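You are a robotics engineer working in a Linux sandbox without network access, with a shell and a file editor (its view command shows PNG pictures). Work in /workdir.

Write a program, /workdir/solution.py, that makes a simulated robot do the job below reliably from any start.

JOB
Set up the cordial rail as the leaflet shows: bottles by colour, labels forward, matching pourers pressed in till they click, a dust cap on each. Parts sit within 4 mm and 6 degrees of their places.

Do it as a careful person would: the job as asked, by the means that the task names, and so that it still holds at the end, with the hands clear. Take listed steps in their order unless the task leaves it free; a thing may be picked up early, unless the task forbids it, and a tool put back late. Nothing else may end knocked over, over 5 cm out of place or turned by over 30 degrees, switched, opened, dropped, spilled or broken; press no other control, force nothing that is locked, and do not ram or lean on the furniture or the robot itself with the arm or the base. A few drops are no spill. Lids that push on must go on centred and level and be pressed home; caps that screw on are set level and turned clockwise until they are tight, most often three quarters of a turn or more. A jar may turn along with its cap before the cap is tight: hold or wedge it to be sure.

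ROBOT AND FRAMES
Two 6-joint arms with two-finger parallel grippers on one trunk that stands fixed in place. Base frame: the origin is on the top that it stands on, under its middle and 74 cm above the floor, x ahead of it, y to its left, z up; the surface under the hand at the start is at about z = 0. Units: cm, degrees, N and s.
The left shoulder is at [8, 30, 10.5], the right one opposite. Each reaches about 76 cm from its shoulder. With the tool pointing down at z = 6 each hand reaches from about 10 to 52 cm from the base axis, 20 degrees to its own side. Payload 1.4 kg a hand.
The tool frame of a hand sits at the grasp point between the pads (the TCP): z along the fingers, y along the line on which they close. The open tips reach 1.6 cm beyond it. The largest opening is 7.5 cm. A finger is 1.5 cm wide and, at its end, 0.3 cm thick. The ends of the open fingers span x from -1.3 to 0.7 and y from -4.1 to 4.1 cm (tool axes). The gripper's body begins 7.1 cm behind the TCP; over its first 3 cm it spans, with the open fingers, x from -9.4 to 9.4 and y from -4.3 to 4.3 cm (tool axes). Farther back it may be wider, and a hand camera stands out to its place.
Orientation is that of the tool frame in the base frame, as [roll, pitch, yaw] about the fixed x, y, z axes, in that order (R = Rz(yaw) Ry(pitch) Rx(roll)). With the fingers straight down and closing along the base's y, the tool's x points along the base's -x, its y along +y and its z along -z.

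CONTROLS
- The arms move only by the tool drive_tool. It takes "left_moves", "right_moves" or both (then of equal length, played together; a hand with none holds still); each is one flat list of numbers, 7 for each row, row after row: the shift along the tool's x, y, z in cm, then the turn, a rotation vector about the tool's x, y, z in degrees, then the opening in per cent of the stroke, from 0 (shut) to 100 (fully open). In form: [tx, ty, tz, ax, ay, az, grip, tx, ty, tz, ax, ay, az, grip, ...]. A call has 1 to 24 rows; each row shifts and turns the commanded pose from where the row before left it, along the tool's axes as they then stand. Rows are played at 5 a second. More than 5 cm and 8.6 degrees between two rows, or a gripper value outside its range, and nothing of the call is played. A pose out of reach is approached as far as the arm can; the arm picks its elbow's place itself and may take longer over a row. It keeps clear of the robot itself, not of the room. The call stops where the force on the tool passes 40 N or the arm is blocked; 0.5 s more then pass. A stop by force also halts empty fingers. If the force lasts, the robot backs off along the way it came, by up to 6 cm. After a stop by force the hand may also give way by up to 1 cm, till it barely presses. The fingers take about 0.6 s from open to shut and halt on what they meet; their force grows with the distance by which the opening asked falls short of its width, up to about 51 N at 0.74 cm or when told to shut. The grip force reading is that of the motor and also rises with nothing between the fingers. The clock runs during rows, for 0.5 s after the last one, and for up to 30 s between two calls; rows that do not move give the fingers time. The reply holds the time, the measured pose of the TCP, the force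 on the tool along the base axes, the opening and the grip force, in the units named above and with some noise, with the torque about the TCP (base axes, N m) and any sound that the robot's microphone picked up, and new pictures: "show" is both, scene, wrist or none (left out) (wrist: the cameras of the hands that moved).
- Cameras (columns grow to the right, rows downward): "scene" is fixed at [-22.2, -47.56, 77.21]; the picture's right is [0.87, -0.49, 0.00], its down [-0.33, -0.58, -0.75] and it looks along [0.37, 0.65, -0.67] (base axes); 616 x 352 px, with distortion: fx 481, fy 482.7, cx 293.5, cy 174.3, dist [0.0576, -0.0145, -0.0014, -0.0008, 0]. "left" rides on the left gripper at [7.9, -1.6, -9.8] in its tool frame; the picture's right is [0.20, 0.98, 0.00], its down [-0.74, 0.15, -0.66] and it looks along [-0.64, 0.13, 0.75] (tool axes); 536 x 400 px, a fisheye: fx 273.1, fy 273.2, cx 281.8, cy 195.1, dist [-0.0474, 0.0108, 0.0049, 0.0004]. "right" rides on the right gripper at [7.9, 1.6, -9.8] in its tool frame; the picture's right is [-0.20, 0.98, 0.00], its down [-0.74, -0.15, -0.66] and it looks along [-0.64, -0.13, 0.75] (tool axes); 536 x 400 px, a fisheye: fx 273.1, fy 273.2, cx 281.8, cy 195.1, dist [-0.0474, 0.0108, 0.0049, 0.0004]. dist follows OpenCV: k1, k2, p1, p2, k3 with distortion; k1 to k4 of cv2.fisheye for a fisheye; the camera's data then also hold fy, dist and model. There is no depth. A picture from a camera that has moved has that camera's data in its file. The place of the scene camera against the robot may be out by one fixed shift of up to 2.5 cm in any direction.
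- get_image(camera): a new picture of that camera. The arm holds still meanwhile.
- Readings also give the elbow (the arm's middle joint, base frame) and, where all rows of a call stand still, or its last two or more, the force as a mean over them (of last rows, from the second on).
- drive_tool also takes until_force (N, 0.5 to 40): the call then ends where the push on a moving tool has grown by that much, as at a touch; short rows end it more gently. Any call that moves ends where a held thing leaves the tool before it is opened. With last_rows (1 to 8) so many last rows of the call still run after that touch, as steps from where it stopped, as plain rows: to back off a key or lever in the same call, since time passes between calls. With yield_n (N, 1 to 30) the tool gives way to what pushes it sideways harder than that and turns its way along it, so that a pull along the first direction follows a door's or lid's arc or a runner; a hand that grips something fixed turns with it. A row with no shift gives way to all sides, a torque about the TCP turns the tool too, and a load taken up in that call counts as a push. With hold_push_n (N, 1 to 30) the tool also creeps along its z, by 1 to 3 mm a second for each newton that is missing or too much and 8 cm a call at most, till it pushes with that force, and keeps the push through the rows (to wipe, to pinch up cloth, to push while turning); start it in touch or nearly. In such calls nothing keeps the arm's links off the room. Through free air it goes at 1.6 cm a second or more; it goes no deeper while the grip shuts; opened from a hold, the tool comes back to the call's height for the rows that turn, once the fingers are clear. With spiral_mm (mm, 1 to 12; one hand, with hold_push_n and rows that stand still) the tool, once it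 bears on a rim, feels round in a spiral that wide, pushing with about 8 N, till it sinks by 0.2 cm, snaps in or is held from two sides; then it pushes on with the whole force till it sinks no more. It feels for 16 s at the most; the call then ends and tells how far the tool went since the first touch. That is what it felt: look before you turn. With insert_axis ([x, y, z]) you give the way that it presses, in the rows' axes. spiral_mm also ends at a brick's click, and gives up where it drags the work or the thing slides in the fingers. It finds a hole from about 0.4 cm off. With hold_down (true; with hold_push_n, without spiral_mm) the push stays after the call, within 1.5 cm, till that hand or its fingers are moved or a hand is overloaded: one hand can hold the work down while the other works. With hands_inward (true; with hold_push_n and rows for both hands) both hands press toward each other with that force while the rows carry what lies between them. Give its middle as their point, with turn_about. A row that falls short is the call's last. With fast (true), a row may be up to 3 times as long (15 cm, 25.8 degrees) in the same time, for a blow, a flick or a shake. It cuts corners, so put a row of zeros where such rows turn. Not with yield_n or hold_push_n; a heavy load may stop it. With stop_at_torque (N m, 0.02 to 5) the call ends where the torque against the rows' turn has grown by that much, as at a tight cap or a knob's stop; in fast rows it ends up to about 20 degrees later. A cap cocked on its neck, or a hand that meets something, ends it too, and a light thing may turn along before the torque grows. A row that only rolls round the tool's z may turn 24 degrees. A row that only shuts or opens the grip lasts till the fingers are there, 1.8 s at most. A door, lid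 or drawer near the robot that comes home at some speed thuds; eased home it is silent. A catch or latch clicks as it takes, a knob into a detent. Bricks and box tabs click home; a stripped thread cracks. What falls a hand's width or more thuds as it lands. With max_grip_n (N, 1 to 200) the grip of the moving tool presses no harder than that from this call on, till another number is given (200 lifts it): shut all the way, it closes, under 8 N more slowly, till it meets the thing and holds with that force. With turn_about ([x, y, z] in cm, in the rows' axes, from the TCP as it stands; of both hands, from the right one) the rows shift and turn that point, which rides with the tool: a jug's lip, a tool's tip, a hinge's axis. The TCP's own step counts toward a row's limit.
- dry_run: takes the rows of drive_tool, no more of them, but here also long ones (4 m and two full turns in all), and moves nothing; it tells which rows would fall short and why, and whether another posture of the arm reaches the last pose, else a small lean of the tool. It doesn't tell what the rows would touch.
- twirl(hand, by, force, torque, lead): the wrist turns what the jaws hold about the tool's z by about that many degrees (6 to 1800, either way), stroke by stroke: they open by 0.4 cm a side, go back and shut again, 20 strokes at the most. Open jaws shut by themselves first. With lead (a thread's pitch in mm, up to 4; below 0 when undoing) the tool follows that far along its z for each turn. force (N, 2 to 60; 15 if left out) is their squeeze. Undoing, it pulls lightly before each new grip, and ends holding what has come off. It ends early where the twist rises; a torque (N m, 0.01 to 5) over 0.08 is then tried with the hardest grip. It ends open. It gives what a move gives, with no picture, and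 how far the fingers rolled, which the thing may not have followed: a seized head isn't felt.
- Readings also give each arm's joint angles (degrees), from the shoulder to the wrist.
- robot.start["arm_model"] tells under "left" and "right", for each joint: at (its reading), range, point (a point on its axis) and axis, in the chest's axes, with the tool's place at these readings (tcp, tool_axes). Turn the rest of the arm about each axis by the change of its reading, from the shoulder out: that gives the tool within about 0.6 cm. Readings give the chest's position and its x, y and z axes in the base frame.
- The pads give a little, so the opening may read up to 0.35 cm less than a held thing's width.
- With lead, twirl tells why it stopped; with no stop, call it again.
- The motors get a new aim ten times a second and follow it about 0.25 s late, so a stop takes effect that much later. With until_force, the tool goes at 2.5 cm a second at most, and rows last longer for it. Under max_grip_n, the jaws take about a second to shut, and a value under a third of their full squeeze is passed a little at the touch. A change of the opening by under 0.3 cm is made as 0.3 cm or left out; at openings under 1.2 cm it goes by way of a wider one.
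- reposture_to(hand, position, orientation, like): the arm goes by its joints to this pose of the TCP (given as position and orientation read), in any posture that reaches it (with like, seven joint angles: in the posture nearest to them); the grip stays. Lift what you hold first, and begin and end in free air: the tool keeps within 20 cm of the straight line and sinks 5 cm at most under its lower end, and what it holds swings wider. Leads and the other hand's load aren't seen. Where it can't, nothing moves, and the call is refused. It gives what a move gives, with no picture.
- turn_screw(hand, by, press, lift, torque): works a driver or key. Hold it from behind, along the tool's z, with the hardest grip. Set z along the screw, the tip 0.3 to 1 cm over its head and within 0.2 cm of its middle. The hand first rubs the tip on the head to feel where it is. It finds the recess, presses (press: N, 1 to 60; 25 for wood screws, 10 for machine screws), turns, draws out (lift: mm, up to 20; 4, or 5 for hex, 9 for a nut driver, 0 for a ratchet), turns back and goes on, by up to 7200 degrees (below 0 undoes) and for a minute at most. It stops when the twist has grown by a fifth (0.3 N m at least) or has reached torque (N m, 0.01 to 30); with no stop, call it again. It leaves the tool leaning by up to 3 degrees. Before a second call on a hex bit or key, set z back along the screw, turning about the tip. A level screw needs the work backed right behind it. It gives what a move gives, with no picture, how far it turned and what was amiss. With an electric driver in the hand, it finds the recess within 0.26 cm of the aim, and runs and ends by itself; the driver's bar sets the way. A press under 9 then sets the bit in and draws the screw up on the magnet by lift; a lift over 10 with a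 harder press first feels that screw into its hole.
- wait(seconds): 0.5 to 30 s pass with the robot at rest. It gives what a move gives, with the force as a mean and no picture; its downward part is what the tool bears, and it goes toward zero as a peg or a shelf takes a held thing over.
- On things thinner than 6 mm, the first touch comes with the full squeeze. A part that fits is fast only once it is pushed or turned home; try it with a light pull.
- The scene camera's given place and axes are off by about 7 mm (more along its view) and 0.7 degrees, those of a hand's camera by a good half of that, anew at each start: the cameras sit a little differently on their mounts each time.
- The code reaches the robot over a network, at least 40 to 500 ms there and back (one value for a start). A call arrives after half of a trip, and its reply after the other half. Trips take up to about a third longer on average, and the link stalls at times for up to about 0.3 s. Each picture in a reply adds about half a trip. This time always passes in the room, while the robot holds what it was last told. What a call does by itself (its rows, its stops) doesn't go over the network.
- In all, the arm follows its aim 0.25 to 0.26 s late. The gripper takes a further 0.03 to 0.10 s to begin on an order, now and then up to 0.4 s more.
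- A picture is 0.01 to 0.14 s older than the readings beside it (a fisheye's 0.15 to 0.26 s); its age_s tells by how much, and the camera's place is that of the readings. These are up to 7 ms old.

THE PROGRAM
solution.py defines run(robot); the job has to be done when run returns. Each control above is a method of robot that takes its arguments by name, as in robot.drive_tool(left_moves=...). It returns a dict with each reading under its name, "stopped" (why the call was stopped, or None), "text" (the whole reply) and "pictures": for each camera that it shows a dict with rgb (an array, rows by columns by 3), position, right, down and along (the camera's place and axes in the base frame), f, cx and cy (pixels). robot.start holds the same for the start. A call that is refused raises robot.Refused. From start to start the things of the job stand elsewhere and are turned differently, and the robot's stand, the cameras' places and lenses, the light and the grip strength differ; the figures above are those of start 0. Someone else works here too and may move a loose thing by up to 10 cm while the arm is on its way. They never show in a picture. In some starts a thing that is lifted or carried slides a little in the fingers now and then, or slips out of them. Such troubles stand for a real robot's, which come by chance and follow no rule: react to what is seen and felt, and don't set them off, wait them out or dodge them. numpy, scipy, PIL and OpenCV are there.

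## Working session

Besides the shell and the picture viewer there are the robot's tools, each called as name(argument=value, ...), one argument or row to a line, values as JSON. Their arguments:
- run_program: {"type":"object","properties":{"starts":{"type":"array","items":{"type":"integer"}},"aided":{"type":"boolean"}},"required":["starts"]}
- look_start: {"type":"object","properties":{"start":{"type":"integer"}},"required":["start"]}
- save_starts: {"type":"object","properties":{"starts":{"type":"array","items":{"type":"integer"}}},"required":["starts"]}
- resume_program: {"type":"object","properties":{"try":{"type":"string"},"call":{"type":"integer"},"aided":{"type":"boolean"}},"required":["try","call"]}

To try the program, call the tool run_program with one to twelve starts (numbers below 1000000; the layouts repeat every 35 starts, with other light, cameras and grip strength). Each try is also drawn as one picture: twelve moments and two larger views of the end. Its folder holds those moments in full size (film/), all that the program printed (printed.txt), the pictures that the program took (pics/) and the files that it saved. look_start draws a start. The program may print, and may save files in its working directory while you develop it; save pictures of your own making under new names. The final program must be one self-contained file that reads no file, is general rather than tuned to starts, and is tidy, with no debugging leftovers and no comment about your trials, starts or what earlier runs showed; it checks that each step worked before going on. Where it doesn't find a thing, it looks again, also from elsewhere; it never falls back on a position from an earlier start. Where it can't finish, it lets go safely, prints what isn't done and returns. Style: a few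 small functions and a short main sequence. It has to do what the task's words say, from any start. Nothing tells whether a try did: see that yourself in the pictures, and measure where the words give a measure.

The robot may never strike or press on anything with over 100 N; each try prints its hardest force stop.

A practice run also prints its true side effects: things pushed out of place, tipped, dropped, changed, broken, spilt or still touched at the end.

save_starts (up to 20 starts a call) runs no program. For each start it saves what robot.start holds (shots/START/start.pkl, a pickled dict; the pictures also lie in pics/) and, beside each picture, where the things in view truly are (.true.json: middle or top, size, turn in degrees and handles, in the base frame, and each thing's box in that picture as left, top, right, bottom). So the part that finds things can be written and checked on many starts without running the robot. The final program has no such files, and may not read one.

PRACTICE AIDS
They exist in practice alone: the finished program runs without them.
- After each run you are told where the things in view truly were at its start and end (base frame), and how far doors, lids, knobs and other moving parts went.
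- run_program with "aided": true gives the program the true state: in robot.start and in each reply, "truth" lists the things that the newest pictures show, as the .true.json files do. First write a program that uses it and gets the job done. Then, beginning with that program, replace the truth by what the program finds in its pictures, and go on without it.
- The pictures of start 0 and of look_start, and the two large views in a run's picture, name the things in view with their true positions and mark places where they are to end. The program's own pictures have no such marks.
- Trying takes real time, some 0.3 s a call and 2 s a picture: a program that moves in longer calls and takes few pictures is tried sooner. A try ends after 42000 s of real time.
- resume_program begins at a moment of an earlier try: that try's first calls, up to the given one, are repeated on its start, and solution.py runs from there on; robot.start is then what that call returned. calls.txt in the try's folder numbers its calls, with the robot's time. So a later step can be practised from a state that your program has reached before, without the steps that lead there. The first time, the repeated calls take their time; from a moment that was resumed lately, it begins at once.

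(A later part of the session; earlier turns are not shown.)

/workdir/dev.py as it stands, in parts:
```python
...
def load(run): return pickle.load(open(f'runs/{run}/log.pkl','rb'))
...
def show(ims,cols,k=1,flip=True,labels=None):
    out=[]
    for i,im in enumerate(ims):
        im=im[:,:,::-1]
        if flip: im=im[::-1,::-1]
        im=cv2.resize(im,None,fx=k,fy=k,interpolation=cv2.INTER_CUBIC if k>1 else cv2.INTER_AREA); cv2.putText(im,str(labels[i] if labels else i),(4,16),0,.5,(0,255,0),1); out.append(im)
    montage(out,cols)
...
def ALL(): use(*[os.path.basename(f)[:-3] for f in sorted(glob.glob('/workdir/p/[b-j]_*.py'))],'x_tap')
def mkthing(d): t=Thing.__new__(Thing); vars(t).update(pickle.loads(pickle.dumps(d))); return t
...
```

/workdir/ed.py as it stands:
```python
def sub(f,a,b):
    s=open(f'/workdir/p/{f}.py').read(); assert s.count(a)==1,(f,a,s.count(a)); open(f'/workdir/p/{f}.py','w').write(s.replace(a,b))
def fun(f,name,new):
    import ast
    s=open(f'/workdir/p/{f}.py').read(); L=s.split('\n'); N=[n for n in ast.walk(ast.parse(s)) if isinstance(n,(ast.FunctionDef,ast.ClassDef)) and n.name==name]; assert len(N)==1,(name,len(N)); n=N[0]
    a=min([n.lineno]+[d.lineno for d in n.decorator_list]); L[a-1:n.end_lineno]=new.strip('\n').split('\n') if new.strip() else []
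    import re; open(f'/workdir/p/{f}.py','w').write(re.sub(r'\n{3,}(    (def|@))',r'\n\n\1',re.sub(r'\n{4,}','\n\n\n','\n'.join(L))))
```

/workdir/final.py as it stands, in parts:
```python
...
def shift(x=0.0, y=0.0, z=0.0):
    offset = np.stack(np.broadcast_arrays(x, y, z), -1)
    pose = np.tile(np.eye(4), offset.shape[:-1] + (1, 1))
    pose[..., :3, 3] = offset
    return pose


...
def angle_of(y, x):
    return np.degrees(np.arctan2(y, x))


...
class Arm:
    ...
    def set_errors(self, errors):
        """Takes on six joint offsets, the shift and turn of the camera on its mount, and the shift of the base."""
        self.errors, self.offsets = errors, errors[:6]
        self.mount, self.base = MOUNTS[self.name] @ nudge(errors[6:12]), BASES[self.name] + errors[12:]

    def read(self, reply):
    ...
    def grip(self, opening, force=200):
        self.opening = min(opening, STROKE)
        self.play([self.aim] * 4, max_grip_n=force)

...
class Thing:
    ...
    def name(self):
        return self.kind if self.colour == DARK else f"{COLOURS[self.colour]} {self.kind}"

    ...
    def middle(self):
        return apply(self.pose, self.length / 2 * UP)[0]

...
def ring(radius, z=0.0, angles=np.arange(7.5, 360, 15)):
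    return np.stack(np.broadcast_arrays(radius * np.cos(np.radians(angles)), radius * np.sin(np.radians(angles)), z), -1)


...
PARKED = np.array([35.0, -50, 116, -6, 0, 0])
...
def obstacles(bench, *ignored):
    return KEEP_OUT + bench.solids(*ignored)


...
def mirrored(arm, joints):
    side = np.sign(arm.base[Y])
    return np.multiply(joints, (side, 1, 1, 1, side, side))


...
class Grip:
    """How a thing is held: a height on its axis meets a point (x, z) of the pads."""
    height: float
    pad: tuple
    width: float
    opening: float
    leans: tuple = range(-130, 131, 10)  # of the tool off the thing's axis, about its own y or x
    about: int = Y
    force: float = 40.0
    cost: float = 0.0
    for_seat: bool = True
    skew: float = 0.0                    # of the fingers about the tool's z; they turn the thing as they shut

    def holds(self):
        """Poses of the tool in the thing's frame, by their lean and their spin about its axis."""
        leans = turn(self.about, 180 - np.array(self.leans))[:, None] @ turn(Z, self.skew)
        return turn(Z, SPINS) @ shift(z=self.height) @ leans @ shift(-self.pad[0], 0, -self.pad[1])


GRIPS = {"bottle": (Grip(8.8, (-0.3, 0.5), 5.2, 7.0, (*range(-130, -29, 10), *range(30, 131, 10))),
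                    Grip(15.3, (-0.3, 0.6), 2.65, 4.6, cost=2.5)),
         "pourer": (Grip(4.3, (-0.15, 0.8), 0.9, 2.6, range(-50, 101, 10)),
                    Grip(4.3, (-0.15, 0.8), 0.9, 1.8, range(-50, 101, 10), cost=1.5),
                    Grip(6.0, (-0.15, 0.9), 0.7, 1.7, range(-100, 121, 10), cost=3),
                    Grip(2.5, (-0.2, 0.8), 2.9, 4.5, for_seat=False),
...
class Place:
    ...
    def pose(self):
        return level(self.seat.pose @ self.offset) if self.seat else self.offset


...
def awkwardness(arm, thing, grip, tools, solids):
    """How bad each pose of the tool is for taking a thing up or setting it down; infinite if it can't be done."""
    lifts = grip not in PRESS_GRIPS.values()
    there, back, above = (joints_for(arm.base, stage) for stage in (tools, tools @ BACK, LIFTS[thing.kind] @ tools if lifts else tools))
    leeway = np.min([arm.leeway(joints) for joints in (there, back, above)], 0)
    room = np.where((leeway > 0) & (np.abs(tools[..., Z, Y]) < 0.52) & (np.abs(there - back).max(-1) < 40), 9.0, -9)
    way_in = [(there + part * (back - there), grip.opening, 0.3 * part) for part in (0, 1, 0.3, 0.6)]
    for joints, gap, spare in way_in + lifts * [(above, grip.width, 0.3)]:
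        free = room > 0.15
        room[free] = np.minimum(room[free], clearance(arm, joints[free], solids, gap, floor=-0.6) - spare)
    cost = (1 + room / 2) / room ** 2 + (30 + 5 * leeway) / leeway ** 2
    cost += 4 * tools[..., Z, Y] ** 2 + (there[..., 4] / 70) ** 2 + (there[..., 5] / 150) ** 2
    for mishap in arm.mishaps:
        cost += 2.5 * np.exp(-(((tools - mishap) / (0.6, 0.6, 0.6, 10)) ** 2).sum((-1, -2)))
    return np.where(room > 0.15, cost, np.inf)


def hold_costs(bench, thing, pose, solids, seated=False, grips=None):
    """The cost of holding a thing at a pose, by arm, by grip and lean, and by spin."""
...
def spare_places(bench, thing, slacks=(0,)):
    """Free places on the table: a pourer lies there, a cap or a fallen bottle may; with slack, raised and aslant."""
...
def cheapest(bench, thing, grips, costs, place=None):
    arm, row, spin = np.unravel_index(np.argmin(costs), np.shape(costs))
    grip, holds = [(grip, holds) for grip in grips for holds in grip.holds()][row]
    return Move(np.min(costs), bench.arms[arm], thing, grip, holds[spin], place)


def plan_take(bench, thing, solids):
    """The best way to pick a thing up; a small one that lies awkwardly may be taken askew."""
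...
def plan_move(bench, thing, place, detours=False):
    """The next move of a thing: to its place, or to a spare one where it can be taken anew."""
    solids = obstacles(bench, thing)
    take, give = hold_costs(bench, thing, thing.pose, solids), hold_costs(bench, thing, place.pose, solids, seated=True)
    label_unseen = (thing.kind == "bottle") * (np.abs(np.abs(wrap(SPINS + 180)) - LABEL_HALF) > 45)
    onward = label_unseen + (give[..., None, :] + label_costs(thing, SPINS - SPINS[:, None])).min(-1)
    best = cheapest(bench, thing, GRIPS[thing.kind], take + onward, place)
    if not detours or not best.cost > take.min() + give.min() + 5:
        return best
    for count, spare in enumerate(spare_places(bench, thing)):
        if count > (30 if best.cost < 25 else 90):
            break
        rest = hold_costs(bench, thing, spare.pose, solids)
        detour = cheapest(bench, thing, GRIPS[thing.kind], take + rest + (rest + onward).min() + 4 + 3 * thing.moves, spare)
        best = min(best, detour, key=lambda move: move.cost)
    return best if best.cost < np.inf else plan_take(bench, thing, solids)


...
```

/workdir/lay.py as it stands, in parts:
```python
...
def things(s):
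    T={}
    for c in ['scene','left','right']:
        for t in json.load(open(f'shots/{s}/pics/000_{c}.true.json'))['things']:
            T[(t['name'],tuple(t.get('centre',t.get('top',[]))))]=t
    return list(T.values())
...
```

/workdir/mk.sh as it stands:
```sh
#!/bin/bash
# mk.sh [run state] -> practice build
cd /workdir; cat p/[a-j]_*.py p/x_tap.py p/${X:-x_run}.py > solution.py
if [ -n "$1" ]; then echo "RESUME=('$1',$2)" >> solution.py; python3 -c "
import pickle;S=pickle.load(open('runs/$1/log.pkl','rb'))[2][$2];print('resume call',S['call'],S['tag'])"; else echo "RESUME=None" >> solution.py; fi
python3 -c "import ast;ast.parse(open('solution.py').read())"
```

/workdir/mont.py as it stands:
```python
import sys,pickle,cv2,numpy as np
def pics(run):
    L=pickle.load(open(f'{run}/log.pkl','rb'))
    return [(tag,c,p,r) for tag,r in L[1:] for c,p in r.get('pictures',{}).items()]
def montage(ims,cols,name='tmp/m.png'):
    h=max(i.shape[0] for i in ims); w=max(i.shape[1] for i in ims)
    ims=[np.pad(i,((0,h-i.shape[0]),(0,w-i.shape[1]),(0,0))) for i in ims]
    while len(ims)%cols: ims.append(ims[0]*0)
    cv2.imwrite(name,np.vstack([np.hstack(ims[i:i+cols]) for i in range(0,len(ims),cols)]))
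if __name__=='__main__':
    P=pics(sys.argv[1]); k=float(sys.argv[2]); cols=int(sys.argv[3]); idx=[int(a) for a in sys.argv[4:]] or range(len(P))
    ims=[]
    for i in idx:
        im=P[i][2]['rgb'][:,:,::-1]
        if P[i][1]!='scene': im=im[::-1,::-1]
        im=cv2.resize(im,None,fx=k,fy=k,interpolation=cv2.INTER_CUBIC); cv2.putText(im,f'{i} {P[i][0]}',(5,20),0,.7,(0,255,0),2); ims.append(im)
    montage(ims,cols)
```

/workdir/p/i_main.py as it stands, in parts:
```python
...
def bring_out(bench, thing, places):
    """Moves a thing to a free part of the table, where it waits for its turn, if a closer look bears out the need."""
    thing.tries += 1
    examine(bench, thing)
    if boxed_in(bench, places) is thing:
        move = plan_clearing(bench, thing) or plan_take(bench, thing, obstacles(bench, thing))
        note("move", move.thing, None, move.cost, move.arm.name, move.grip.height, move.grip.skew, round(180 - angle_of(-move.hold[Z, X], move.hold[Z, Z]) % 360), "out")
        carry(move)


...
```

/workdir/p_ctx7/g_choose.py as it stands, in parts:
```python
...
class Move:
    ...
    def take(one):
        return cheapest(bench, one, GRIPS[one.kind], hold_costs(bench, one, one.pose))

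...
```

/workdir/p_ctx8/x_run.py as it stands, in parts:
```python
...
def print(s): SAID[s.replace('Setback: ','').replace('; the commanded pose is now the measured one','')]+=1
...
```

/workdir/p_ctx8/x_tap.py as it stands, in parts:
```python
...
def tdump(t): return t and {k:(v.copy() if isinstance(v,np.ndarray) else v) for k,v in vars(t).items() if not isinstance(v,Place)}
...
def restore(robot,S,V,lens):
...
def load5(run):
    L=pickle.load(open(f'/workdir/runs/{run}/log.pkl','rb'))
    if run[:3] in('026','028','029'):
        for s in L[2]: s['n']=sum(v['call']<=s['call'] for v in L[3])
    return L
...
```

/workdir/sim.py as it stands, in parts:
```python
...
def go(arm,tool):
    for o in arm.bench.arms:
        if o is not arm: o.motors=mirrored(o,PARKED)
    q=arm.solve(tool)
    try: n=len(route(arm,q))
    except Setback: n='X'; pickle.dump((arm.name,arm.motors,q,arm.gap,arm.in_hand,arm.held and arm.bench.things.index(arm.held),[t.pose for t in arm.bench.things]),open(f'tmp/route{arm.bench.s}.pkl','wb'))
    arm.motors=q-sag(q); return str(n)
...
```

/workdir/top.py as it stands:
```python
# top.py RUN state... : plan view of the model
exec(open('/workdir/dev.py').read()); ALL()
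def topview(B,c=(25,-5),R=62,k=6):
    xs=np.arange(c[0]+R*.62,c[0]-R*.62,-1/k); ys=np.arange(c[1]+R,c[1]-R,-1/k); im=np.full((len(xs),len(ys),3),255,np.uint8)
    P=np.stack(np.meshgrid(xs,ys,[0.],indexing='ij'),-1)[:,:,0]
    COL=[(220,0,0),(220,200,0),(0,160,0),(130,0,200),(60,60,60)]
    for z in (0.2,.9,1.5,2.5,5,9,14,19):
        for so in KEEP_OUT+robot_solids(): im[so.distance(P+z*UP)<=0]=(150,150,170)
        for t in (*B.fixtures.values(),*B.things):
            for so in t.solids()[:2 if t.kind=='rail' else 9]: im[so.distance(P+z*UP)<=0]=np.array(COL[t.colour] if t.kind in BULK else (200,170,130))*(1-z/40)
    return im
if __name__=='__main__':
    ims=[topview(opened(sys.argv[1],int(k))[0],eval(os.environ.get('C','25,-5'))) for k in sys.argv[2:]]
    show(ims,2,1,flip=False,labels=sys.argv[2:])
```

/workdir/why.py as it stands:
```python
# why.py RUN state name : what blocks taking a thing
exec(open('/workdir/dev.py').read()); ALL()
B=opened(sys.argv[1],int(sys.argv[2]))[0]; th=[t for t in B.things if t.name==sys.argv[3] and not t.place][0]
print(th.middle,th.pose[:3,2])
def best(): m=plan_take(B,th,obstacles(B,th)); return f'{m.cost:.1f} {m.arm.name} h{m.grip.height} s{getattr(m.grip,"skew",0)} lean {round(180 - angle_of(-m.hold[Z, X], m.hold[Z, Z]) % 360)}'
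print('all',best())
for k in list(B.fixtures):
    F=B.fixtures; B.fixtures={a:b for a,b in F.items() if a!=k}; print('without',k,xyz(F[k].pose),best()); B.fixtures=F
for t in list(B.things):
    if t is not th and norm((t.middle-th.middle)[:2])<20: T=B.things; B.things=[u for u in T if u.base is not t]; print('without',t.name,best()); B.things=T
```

```bash
cd /workdir && cat sim.py; cat p/x_dry.py; ls runs | tr '\n' ' ' | sed 's/_start/_/g' | cut -c1-1500
```

```text
exec(open('/workdir/dev.py').read()); ALL()
from lay import things as truth0
def bench_of(s):
    log,notes,S,V,lens=load5('017_start2'); R=type('R',(),{})(); R.start=log[0][2]; R.Refused=Exception
    B=restore(Tap(R),S[0],[],lens); T=truth0(s); rail=None
    for f in sorted(glob.glob('runs/*/log.pkl'))[::-1]:
        r=f.split('/')[1]
        if int(r[:3])>=17 and int(r.split('start')[1])%35==s:
            l=load5(r)
            if l[2][0]['tag']=='stock' and l[2][0]['call']: 
                rail=mkthing(l[2][0]['fix'][0]); T+=[t for t in truth(l[0][:l[2][0]['call']]) if not any(u['name']==t['name'] and norm(np.subtract(u['centre'],t['centre']))<1 for u in T)]; break
    L=[t for t in T if t['name']=='leaflet']; H=[t for t in T if t['name']=='pourer holder'][0]
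    if not L: return None
    L=L[0]; yaw=-45 if s in(3,5,9,11,14,15,16,21,26) else 0
    rail=rail or Thing('rail',shift(*L['centre'][:2])@turn(Z,yaw)@shift(-24,3),tags=(0,1,2,3))
    B.fixtures={'rail':rail,'holder':Thing('holder',shift(*H['centre'][:2])@turn(Z,H['yaw']+90)),'leaflet':Thing('leaflet',shift(*L['centre'][:2])@turn(Z,L['yaw']+90)@shift(-9.65))}
    B.things=true_things(T)
    for a in B.arms: a.set_errors(np.zeros(15)); a.motors=mirrored(a,PARKED)
    B.s=s; return B
def go(arm,tool):
    for o in arm.bench.arms:
        if o is not arm: o.motors=mirrored(o,PARKED)
    q=arm.solve(tool)
    try: n=len(route(arm,q))
    except Setback: n='X'; pickle.dump((arm.name,arm.motors,q,arm.gap,arm.in_hand,arm.held and arm.bench.things.index(arm.held),[t.pose for t in arm.bench.things]),open(f'tmp/route{arm.bench.s}.pkl','wb'))
    arm.motors=q-sag(q); return str(n)
def lean(h): return round(180-angle_of(h[Z,X]*-1,h[Z,Z])%360)

def why(B,th,pose):
    out=[]
    for arm in B.arms:
        g=GRIPS[th.kind][1]; T=pose@g.holds(); J=[joints_for(arm.base,t) for t in (T,T@BACK,LIFTS[th.kind]@T)]; ok=(np.min([arm.leeway(j) for j in J],0)>2)&(abs(T[...,2,1])<.52)
        if not ok.any(): out.append('unreach'); continue
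        S=[('table',[]),('keep',KEEP_OUT),('robot',robot_solids())]+[(t.name,t.solids()) for t in [*B.fixtures.values(),*B.things] if t is not th]
        R=np.array([[clearance(arm,j[ok],s,g.opening)-sp for j,sp in zip(J,(0,.4,.4))] for _,s in S]); b=R.min((0,1)).argmax(); i,k=np.unravel_index(R[:,:,b].argmin(),R.shape[:2])
        out.append(f'{S[i][0]}@{k}:{R[i,k,b]:.1f}')
    return '('+','.join(out)+')'

def travel(arm,q,looks=()):
    if not arm.other.held: arm.other.motors=mirrored(arm.other,PARKED)
    if ROUTES:
        try: route(arm,q)
        except Setback: print(' NOROUTE',end='')
    arm.motors=q-sag(q)
def look(arm): return type('V',(),dict(eye=(arm.tool@arm.mount)[:3,3],arm=arm))
ROUTES=int(os.environ.get('R',0)); LOOK=int(os.environ.get('L',0))
def geo(th,v): e=apply(inv(level(th.pose)@shift(z=th.length/2)),v.eye)[0]; return f'{v.arm.name[0]}{norm(e):.0f}/{angle_of(e[1],e[0]):.0f}/{np.degrees(np.arcsin(unit(e)[2])):.0f}'
def job(s):
    B=bench_of(s); t0=time.time(); out=f'{s}: '
    if not B: return
    for a in B.arms: a.mishaps=[]
    for k in BULK:
        P=places_for(B,k); todo=[t for t in B.things if t.kind==k]
        for _ in range(12):
            pairs=[(t,p) for t in todo for p in P if t.colour==p.colour]
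            if not pairs: break
            th,p=first_of(B,pairs,P); th.tries+=1; c=(p.colour if k!='cap' else p.seat.colour)
            m=plan_clearing(B,th) or plan_move(B,th,p,40); cost,arm,hold,place,g=m.cost,m.arm,m.hold,m.place,m.grip
            if m.thing is not th: out+=' CLEAR '+m.thing.name; th=m.thing
            if not place: SP=list(spare_places(B,th,(0,0,.4,.7,1,2))); place=SP[(awkwardness(arm,th,g,np.array([q.pose@turn(Z,SPINS)@hold for q in SP]),obstacles(B,th)).min(1)+[q.cost for q in SP]).argmin()]; out+=f' ASIDE{place.cost:.0f}'
            if cost==np.inf: out+=f' {k[0]}{c}INF!{th.middle}{why(B,th,th.pose)}{why(B,th,p.pose)}'; todo.remove(th); th.pose=p.pose; th.place=p; P.remove(p); continue
            w=why(B,th,th.pose) if hold_costs(B,th,th.pose,obstacles(B,th)).min()>6 else ''
            arm.gap=g.opening; travel(arm,arm.solve(th.pose@hold@BACK)); th.moves+=1
            q=arm.solve(LIFTS[th.kind]@th.pose@hold); arm.motors=q-sag(q); arm.held,arm.in_hand,arm.gap=th,inv(hold),g.width
            sp=SPINS[(awkwardness(arm,th,g,place.pose@turn(Z,SPINS)@hold,obstacles(B,th))+label_costs(th,SPINS)).argmin()]; th.pose=LIFTS[k]@place.pose@turn(Z,sp)
            travel(arm,arm.solve(th.pose@hold))
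            if LOOK and place.seat: own=look(arm); out+=f' [{k[0]} {geo(th,own)} {geo(th,look_at(B,[replace(th,pose=inv(LIFTS[k])@th.pose),th],[own]))}]'
            th.pose=inv(LIFTS[k])@th.pose; arm.held=None; arm.gap=g.opening; q=arm.solve(th.pose@hold@BACK); arm.motors=q-sag(q)
            if not place.seat and not th.upright: th.pose=pointing(th.middle*(1,1,0)+UP*(1.45 if th.kind=='pourer' else .9),th.pose[:3,2]*(1,1,0))@shift(z=-th.length/2)
            done=place is p and (k!='bottle' or sp==0)
            if cost>8 or place is not p: out+=f" {k[0]}{c}{arm.name[0].upper()}{lean(hold)}{chr(39)*GRIPS[th.kind].index(g)}:{cost:.0f}"+w+('' if done else '>' if place is not p else '~')
            if done: todo.remove(th); th.place=p; P.remove(p)
            if done and LOOK and k=='cap':
                V=[]
                for _ in range(2): V.append(look_at(B,stack_of(B,th.base),V)); out+=' i'+geo(th.base,V[-1])
        if todo: out+=f' LEFT{len(todo)}'
    print(out,f'[{time.time()-t0:.0f}s]',flush=True)
if __name__=='__main__':
  for s in map(int,sys.argv[1:]): job(s)
def run(robot):
    robot=Tap(robot); bench=resumed(robot,*RESUME); out=[]
    try:
        arm=bench.arms[0]; arm.follow([np.array([0.,-25,85,65,0,0])]); arm.take_command()
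        other=bench.arms[1]; arm.set_errors(np.zeros(15)); n=0
        while n<1500:
            c=[(0,0),(6,30),(6,-30)][n%3]; r,a=RANDOM.uniform(4,16),RANDOM.uniform(-120,120); gap=RANDOM.choice([0,0,2.7,2.7,7])
            p=np.r_[c[0]+r*np.cos(np.radians(a)),c[1]+r*np.sin(np.radians(a)),RANDOM.uniform(1,[12,20][n%2])]
            tool=shift(*p)@turn(Z,RANDOM.uniform(0,360))@turn(Y,180-RANDOM.uniform(-50,70))
            away=unit(np.r_[p[:2]-c,RANDOM.uniform(0,4)])
            T=shift(*(np.outer(np.arange(9,-2,-1),away).T))@tool; J=joints_for(arm.base,T)
            if arm.leeway(J).min()<1: continue
            J=np.vstack([np.linspace(arm.aim,J[0],14)[1:-1],J]); room=np.min([(s.distance(apply(links(arm.base,J)[6],B[:,:3]))-B[:,3]).min(1) for s in KEEP_OUT+robot_solids() for B in [body_balls('left',gap)[6]]],0)
            if room[:13].min()<2.5 or room[-1]>-2: continue
            T=np.concatenate([arm.command[None],links(arm.base,J)[-1]]); rows=np.c_[twist(inv(T[:-1])@T[1:]),np.full(len(J),gap/.075)]
            try: r=robot.dry_run(left_moves=rows.ravel().tolist())
            except robot.Refused as e: n+=1; continue
            out.append((n%3,J,gap,r['text'],other.motors)); n+=1
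            if n==750: arm.grip(0)
    except Exception: print(traceback.format_exc()[-500:])
    finally: pickle.dump(out,open('dry.pkl','wb'))
003_33 004_2 005_2 006_2 006_37 006_72 007_2 008_0 008_1 008_10 008_11 008_2 008_3 008_4 008_5 008_6 008_7 008_8 008_9 009_5 009_7 010_2 010_4 011_2 012_2 013_2 014_2 015_2 016_2 016_4 016_7 017_2 017_4 017_7 018_4 019_10 019_12 019_13 019_14 019_15 019_16 019_17 019_18 019_19 019_20 019_21 019_22 020_23 020_30 020_33 021_2 022_2 023_0 023_12 023_16 023_2 023_4 024_0 024_12 024_16 024_4 025_1 025_11 025_13 025_2 025_21 025_3 025_34 025_5 025_6 025_7 025_8 025_9 026_1 026_13 026_2 026_21 026_3 026_34 026_5 026_8 026_9 027_13 028_0 028_10 028_11 028_12 028_3 028_33 028_4 028_6 028_7 029_13 029_14 029_15 029_16 029_17 029_18 029_19 029_20 029_7 030_22 030_23 030_24 030_25 030_26 030_27 030_28 030_29 030_30 031_101 031_102 031_104 031_106 031_107 031_110 031_113 031_114 031_126 
```

```bash
cd /workdir && export OMP_NUM_THREADS=1 && cat > benches.py <<'E'
# caches the true layouts: tmp/lay.pkl
import sys; A=sys.argv; sys.argv=A[:1]
exec(open('/workdir/sim.py').read().split('def go(')[0])
OUT={}
for s in range(35):
    B=bench_of(s)
    if B: OUT[s]=([tdump(t) for t in B.fixtures.values()],[tdump(t) for t in B.things]); print(s,len(B.things),end='; ')
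pickle.dump(OUT,open('lay.pkl','wb'))
E
python3 benches.py; cat > lb.py <<'E'
exec(open('/workdir/dev.py').read()); ALL()
LAY=pickle.load(open('/workdir/lay.pkl','rb')); _L=load5('017_start2')
def bench_of(s):
    R=type('R',(),{})(); R.start=_L[0][0][2]; R.Refused=Exception; B=restore(Tap(R),_L[2][0],[],_L[4])
    B.fixtures={d['kind']:mkthing(d) for d in LAY[s][0]}; B.things=[mkthing(d) for d in LAY[s][1]]
    for a in B.arms: a.set_errors(np.zeros(15)); a.motors=mirrored(a,PARKED); a.mishaps=[]
    return B
def desc(m): return f'{m.cost:.0f}{m.arm.name[0]} h{m.grip.height} s{m.grip.skew:.0f} l{round(180 - angle_of(-m.hold[Z, X], m.hold[Z, Z]) % 360)}'
E
cat > marg.py <<'E'
exec(open('/workdir/lb.py').read())
for s in map(int,sys.argv[1:]):
    if s not in LAY: continue
    B=bench_of(s)
    for t in B.things:
        S=obstacles(B,*B.things); m=plan_take(B,t,S)
        if m.cost>5:
            C=[plan_take(B,replace(t,pose=shift(*d)@t.pose),S).cost for d in ring(.5,0,np.arange(0,360,90))]
            print(s,t.name,t.middle.round(1),'up' if t.upright else t.pose[:2,2],desc(m),np.round(C),flush=True)
E
(python3 marg.py {0..17} > tmp/a.txt & python3 marg.py {18..34} > tmp/b.txt; wait); cat tmp/a.txt tmp/b.txt
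```

```text
0 12; 1 12; 2 12; 3 12; 4 12; 5 12; 6 12; 7 12; 8 12; 9 12; 10 12; 11 12; 12 12; 13 12; 14 12; 15 12; 16 12; 17 12; 18 12; 19 12; 20 12; 21 12; 22 12; 23 12; 24 12; 25 12; 26 12; 27 12; 28 12; 29 12; 30 12; 31 12; 32 12; 33 12; 34 12; 5 red pourer [24.1 -2.3  1.5] [-0.74  0.67] 5l h6.0 s0 l-40 [ 4.  3.  7. 19.]
7 yellow pourer [ 37.  -20.4   1.5] [ 0.9  -0.44] 6l h2.5 s0 l120 [ 7.  4.  6. 11.]
9 cap [  3.6 -15.3   0.9] [ 0.53 -0.85] 13r h3.7 s0 l-90 [12.  8. 18. 17.]
11 green pourer [ 13.8 -17.    1.5] [-0.99  0.16] 5l h6.0 s0 l90 [5. 4. 5. 5.]
12 red pourer [ 27.5 -21.7   1.5] [-0.95 -0.31] 6r h1.0 s0 l-90 [11.  4.  4. 38.]
21 green pourer [ 17.  -14.7   1.5] [-0.57  0.82] infl h4.3 s0 l-50 [inf inf 26. 26.]
31 cap [  7.7 -17.9   2.6] up infl h3.7 s0 l-130 [inf  7. inf inf]
32 green pourer [ 34.  -27.9   1.5] [0.97 0.24] 19r h1.0 s-40 l-103 [19. 27. 19.  6.]
34 red pourer [30.2 -1.8  1.4] [-0.64 -0.77] 5l h2.5 s0 l90 [ 5. 10.  5.  4.]
34 purple pourer [ 37.8 -17.2   1.5] [-0.57 -0.82] 12r h1.0 s0 l-90 [ 5. 40. inf  7.]
```

```bash
cd /workdir && export OMP_NUM_THREADS=1 && python3 - <<'E'
exec(open('/workdir/lb.py').read())
exec(open('top.py').read().split('\n',2)[2].split("if __name__")[0])
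C=[(21,(17,-14)),(31,(8,-17)),(32,(34,-27)),(34,(37,-17)),(12,(27,-21)),(9,(4,-15))]
show([topview(bench_of(s),c,20,11) for s,c in C],3,1,flip=False,labels=[c[0] for c in C])
E
```

```text
(no output)
```

View /workdir/tmp/m.png

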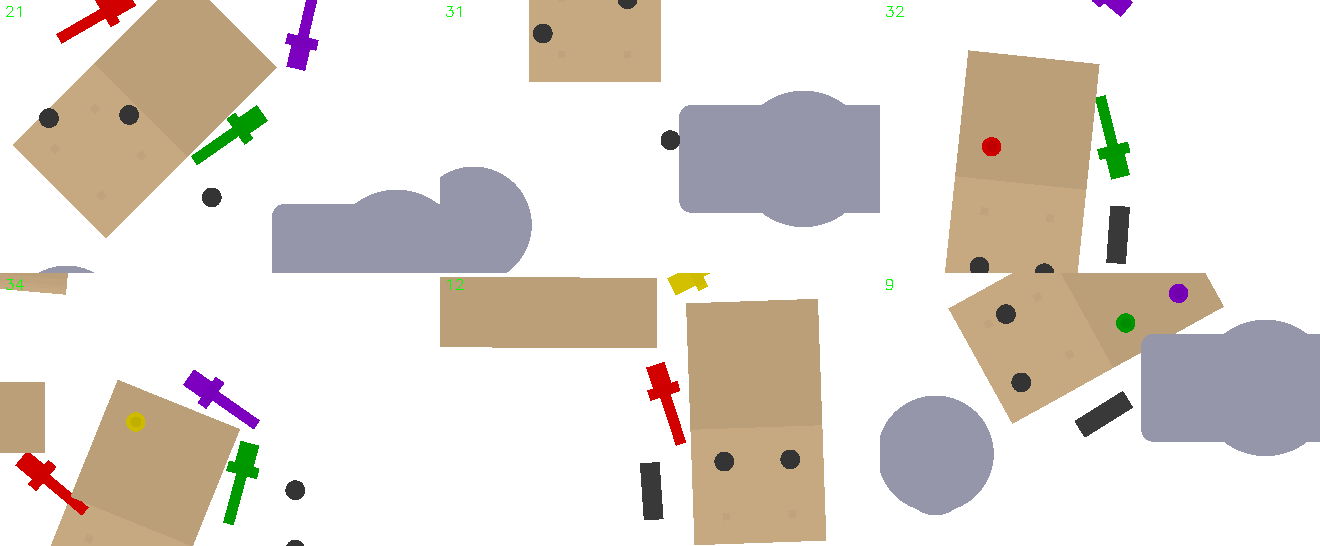

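```bash
cd /workdir && export OMP_NUM_THREADS=1 && python3 - <<'E'
from ed import *
sub('g_choose','''    skew: float = 0.0                    # of the fingers about the tool's z; they turn the thing as they shut
''','''    skew: float = 0.0                    # of the open fingers about the tool's z; they turn the thing as they shut
    aside: float = 0.0                   # of the open fingers along the tool's y; they centre the thing as they shut
    brush: float = 0.0                   # how much nearer than usual they may come to other things
''')
sub('g_choose','shift(-self.pad[0], 0, -self.pad[1])','shift(-self.pad[0], self.aside, -self.pad[1])')
sub('g_choose','floor=-0.6) - spare)','floor=grip.brush - 0.6) + grip.brush - spare)')
fun('g_choose','plan_take','''
def makeshifts(thing):
    """Further grips for a light thing that is hard to get at, cheapest first: off centre, askew, brushing past things."""
    for cost, skew, brush in ((2, 0, 0), (7, 20, 0), (9, 0, 0.3), (13, 40, 0), (20, 0, 0.7), (25, 20, 0.7)):
        if thing.kind != "bottle" and not (skew and thing.upright):
            yield cost, [replace(grip, cost=grip.cost + 2 * cost, opening=grip.opening + skew / 45, brush=brush, skew=side * skew,
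                                 aside=0 if skew else side * min(0.6, (grip.opening - grip.width) / 2 - 0.15))
                         for grip, side in product(GRIPS[thing.kind], (-1, 1))]


def plan_take(bench, thing, solids):
    best = cheapest(bench, thing, GRIPS[thing.kind], hold_costs(bench, thing, thing.pose, solids))
    for cost, grips in makeshifts(thing):
        if best.cost > cost + 5:
            makeshift = cheapest(bench, thing, grips, hold_costs(bench, thing, thing.pose, solids, grips=grips))
            best = min(best, makeshift, key=lambda move: move.cost)
    return best
''')
sub('g_choose','return best if best.cost < np.inf else plan_take(bench, thing, solids)','''anyhow = plan_take(bench, thing, solids)
    return best if best.cost < anyhow.cost + give.min() + 15 * (1 + thing.moves) else anyhow''')
s=open('p/i_main.py').read().replace('move.grip.height, move.grip.skew','"h%g/s%g/a%.1f/b%g" % (move.grip.height, move.grip.skew, move.grip.aside, move.grip.brush)'); open('p/i_main.py','w').write(s)
E
sed -i 's/s{m.grip.skew:.0f} l/s{m.grip.skew:.0f} a{m.grip.aside:.1f} b{m.grip.brush} l/' lb.py
(python3 marg.py 5 7 9 11 12 > tmp/a.txt & python3 marg.py 21 31 32 34 > tmp/b.txt; wait); cat tmp/a.txt tmp/b.txt; python3 why.py 029_start14 18 "purple pourer" | head -2
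```

```text
5 red pourer [24.1 -2.3  1.5] [-0.74  0.67] 5l h6.0 s0 a0.0 b0.0 l-40 [4. 3. 7. 8.]
7 yellow pourer [ 37.  -20.4   1.5] [ 0.9  -0.44] 6l h2.5 s0 a0.0 b0.0 l120 [6. 4. 6. 8.]
9 cap [  3.6 -15.3   0.9] [ 0.53 -0.85] 12r h4.2 s0 a0.4 b0 l-90 [12.  8. 12. 15.]
11 green pourer [ 13.8 -17.    1.5] [-0.99  0.16] 5l h6.0 s0 a0.0 b0.0 l90 [5. 4. 5. 5.]
12 red pourer [ 27.5 -21.7   1.5] [-0.95 -0.31] 6r h1.0 s0 a0.0 b0.0 l-90 [8. 4. 4. 7.]
21 green pourer [ 17.  -14.7   1.5] [-0.57  0.82] 12r h1.0 s0 a-0.6 b0 l-90 [21. 21.  6.  6.]
31 cap [  7.7 -17.9   2.6] up 24l h4.2 s0 a-0.4 b0.3 l40 [15.  7. 24. 52.]
32 green pourer [ 34.  -27.9   1.5] [0.97 0.24] 15r h4.3 s0 a-0.3 b0.3 l100 [15. 23. 13.  6.]
34 red pourer [30.2 -1.8  1.4] [-0.64 -0.77] 5l h2.5 s0 a0.0 b0.0 l90 [5. 7. 5. 4.]
34 purple pourer [ 37.8 -17.2   1.5] [-0.57 -0.82] 6r h1.0 s0 a-0.6 b0 l-90 [ 5.  8. 10.  6.]
[ 43.11 -19.86   1.16] [1.   0.07 0.01]
all 20.2 right h2.5 s-20 lean 122
```

```bash
cd /workdir && export OMP_NUM_THREADS=1 && python3 - <<'E'
from ed import *
sub('g_choose','''    if not detours or not best.cost > take.min() + give.min() + 5:
        return best
    for count, spare in enumerate(spare_places(bench, thing)):''','''    if not detours:
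        return best
    for count, spare in enumerate(spare_places(bench, thing) if best.cost > take.min() + give.min() + 5 else ()):''')
sub('g_choose','best.cost < anyhow.cost','best.cost <= anyhow.cost')
E
./mk.sh; rm -rf runs/031_start1{04,06,14}/pics; grep -n "" runs/031_start113/calls.txt | grep -i -B3 -A3 "stop\|force" | head -20
```

```text
(no output)
```

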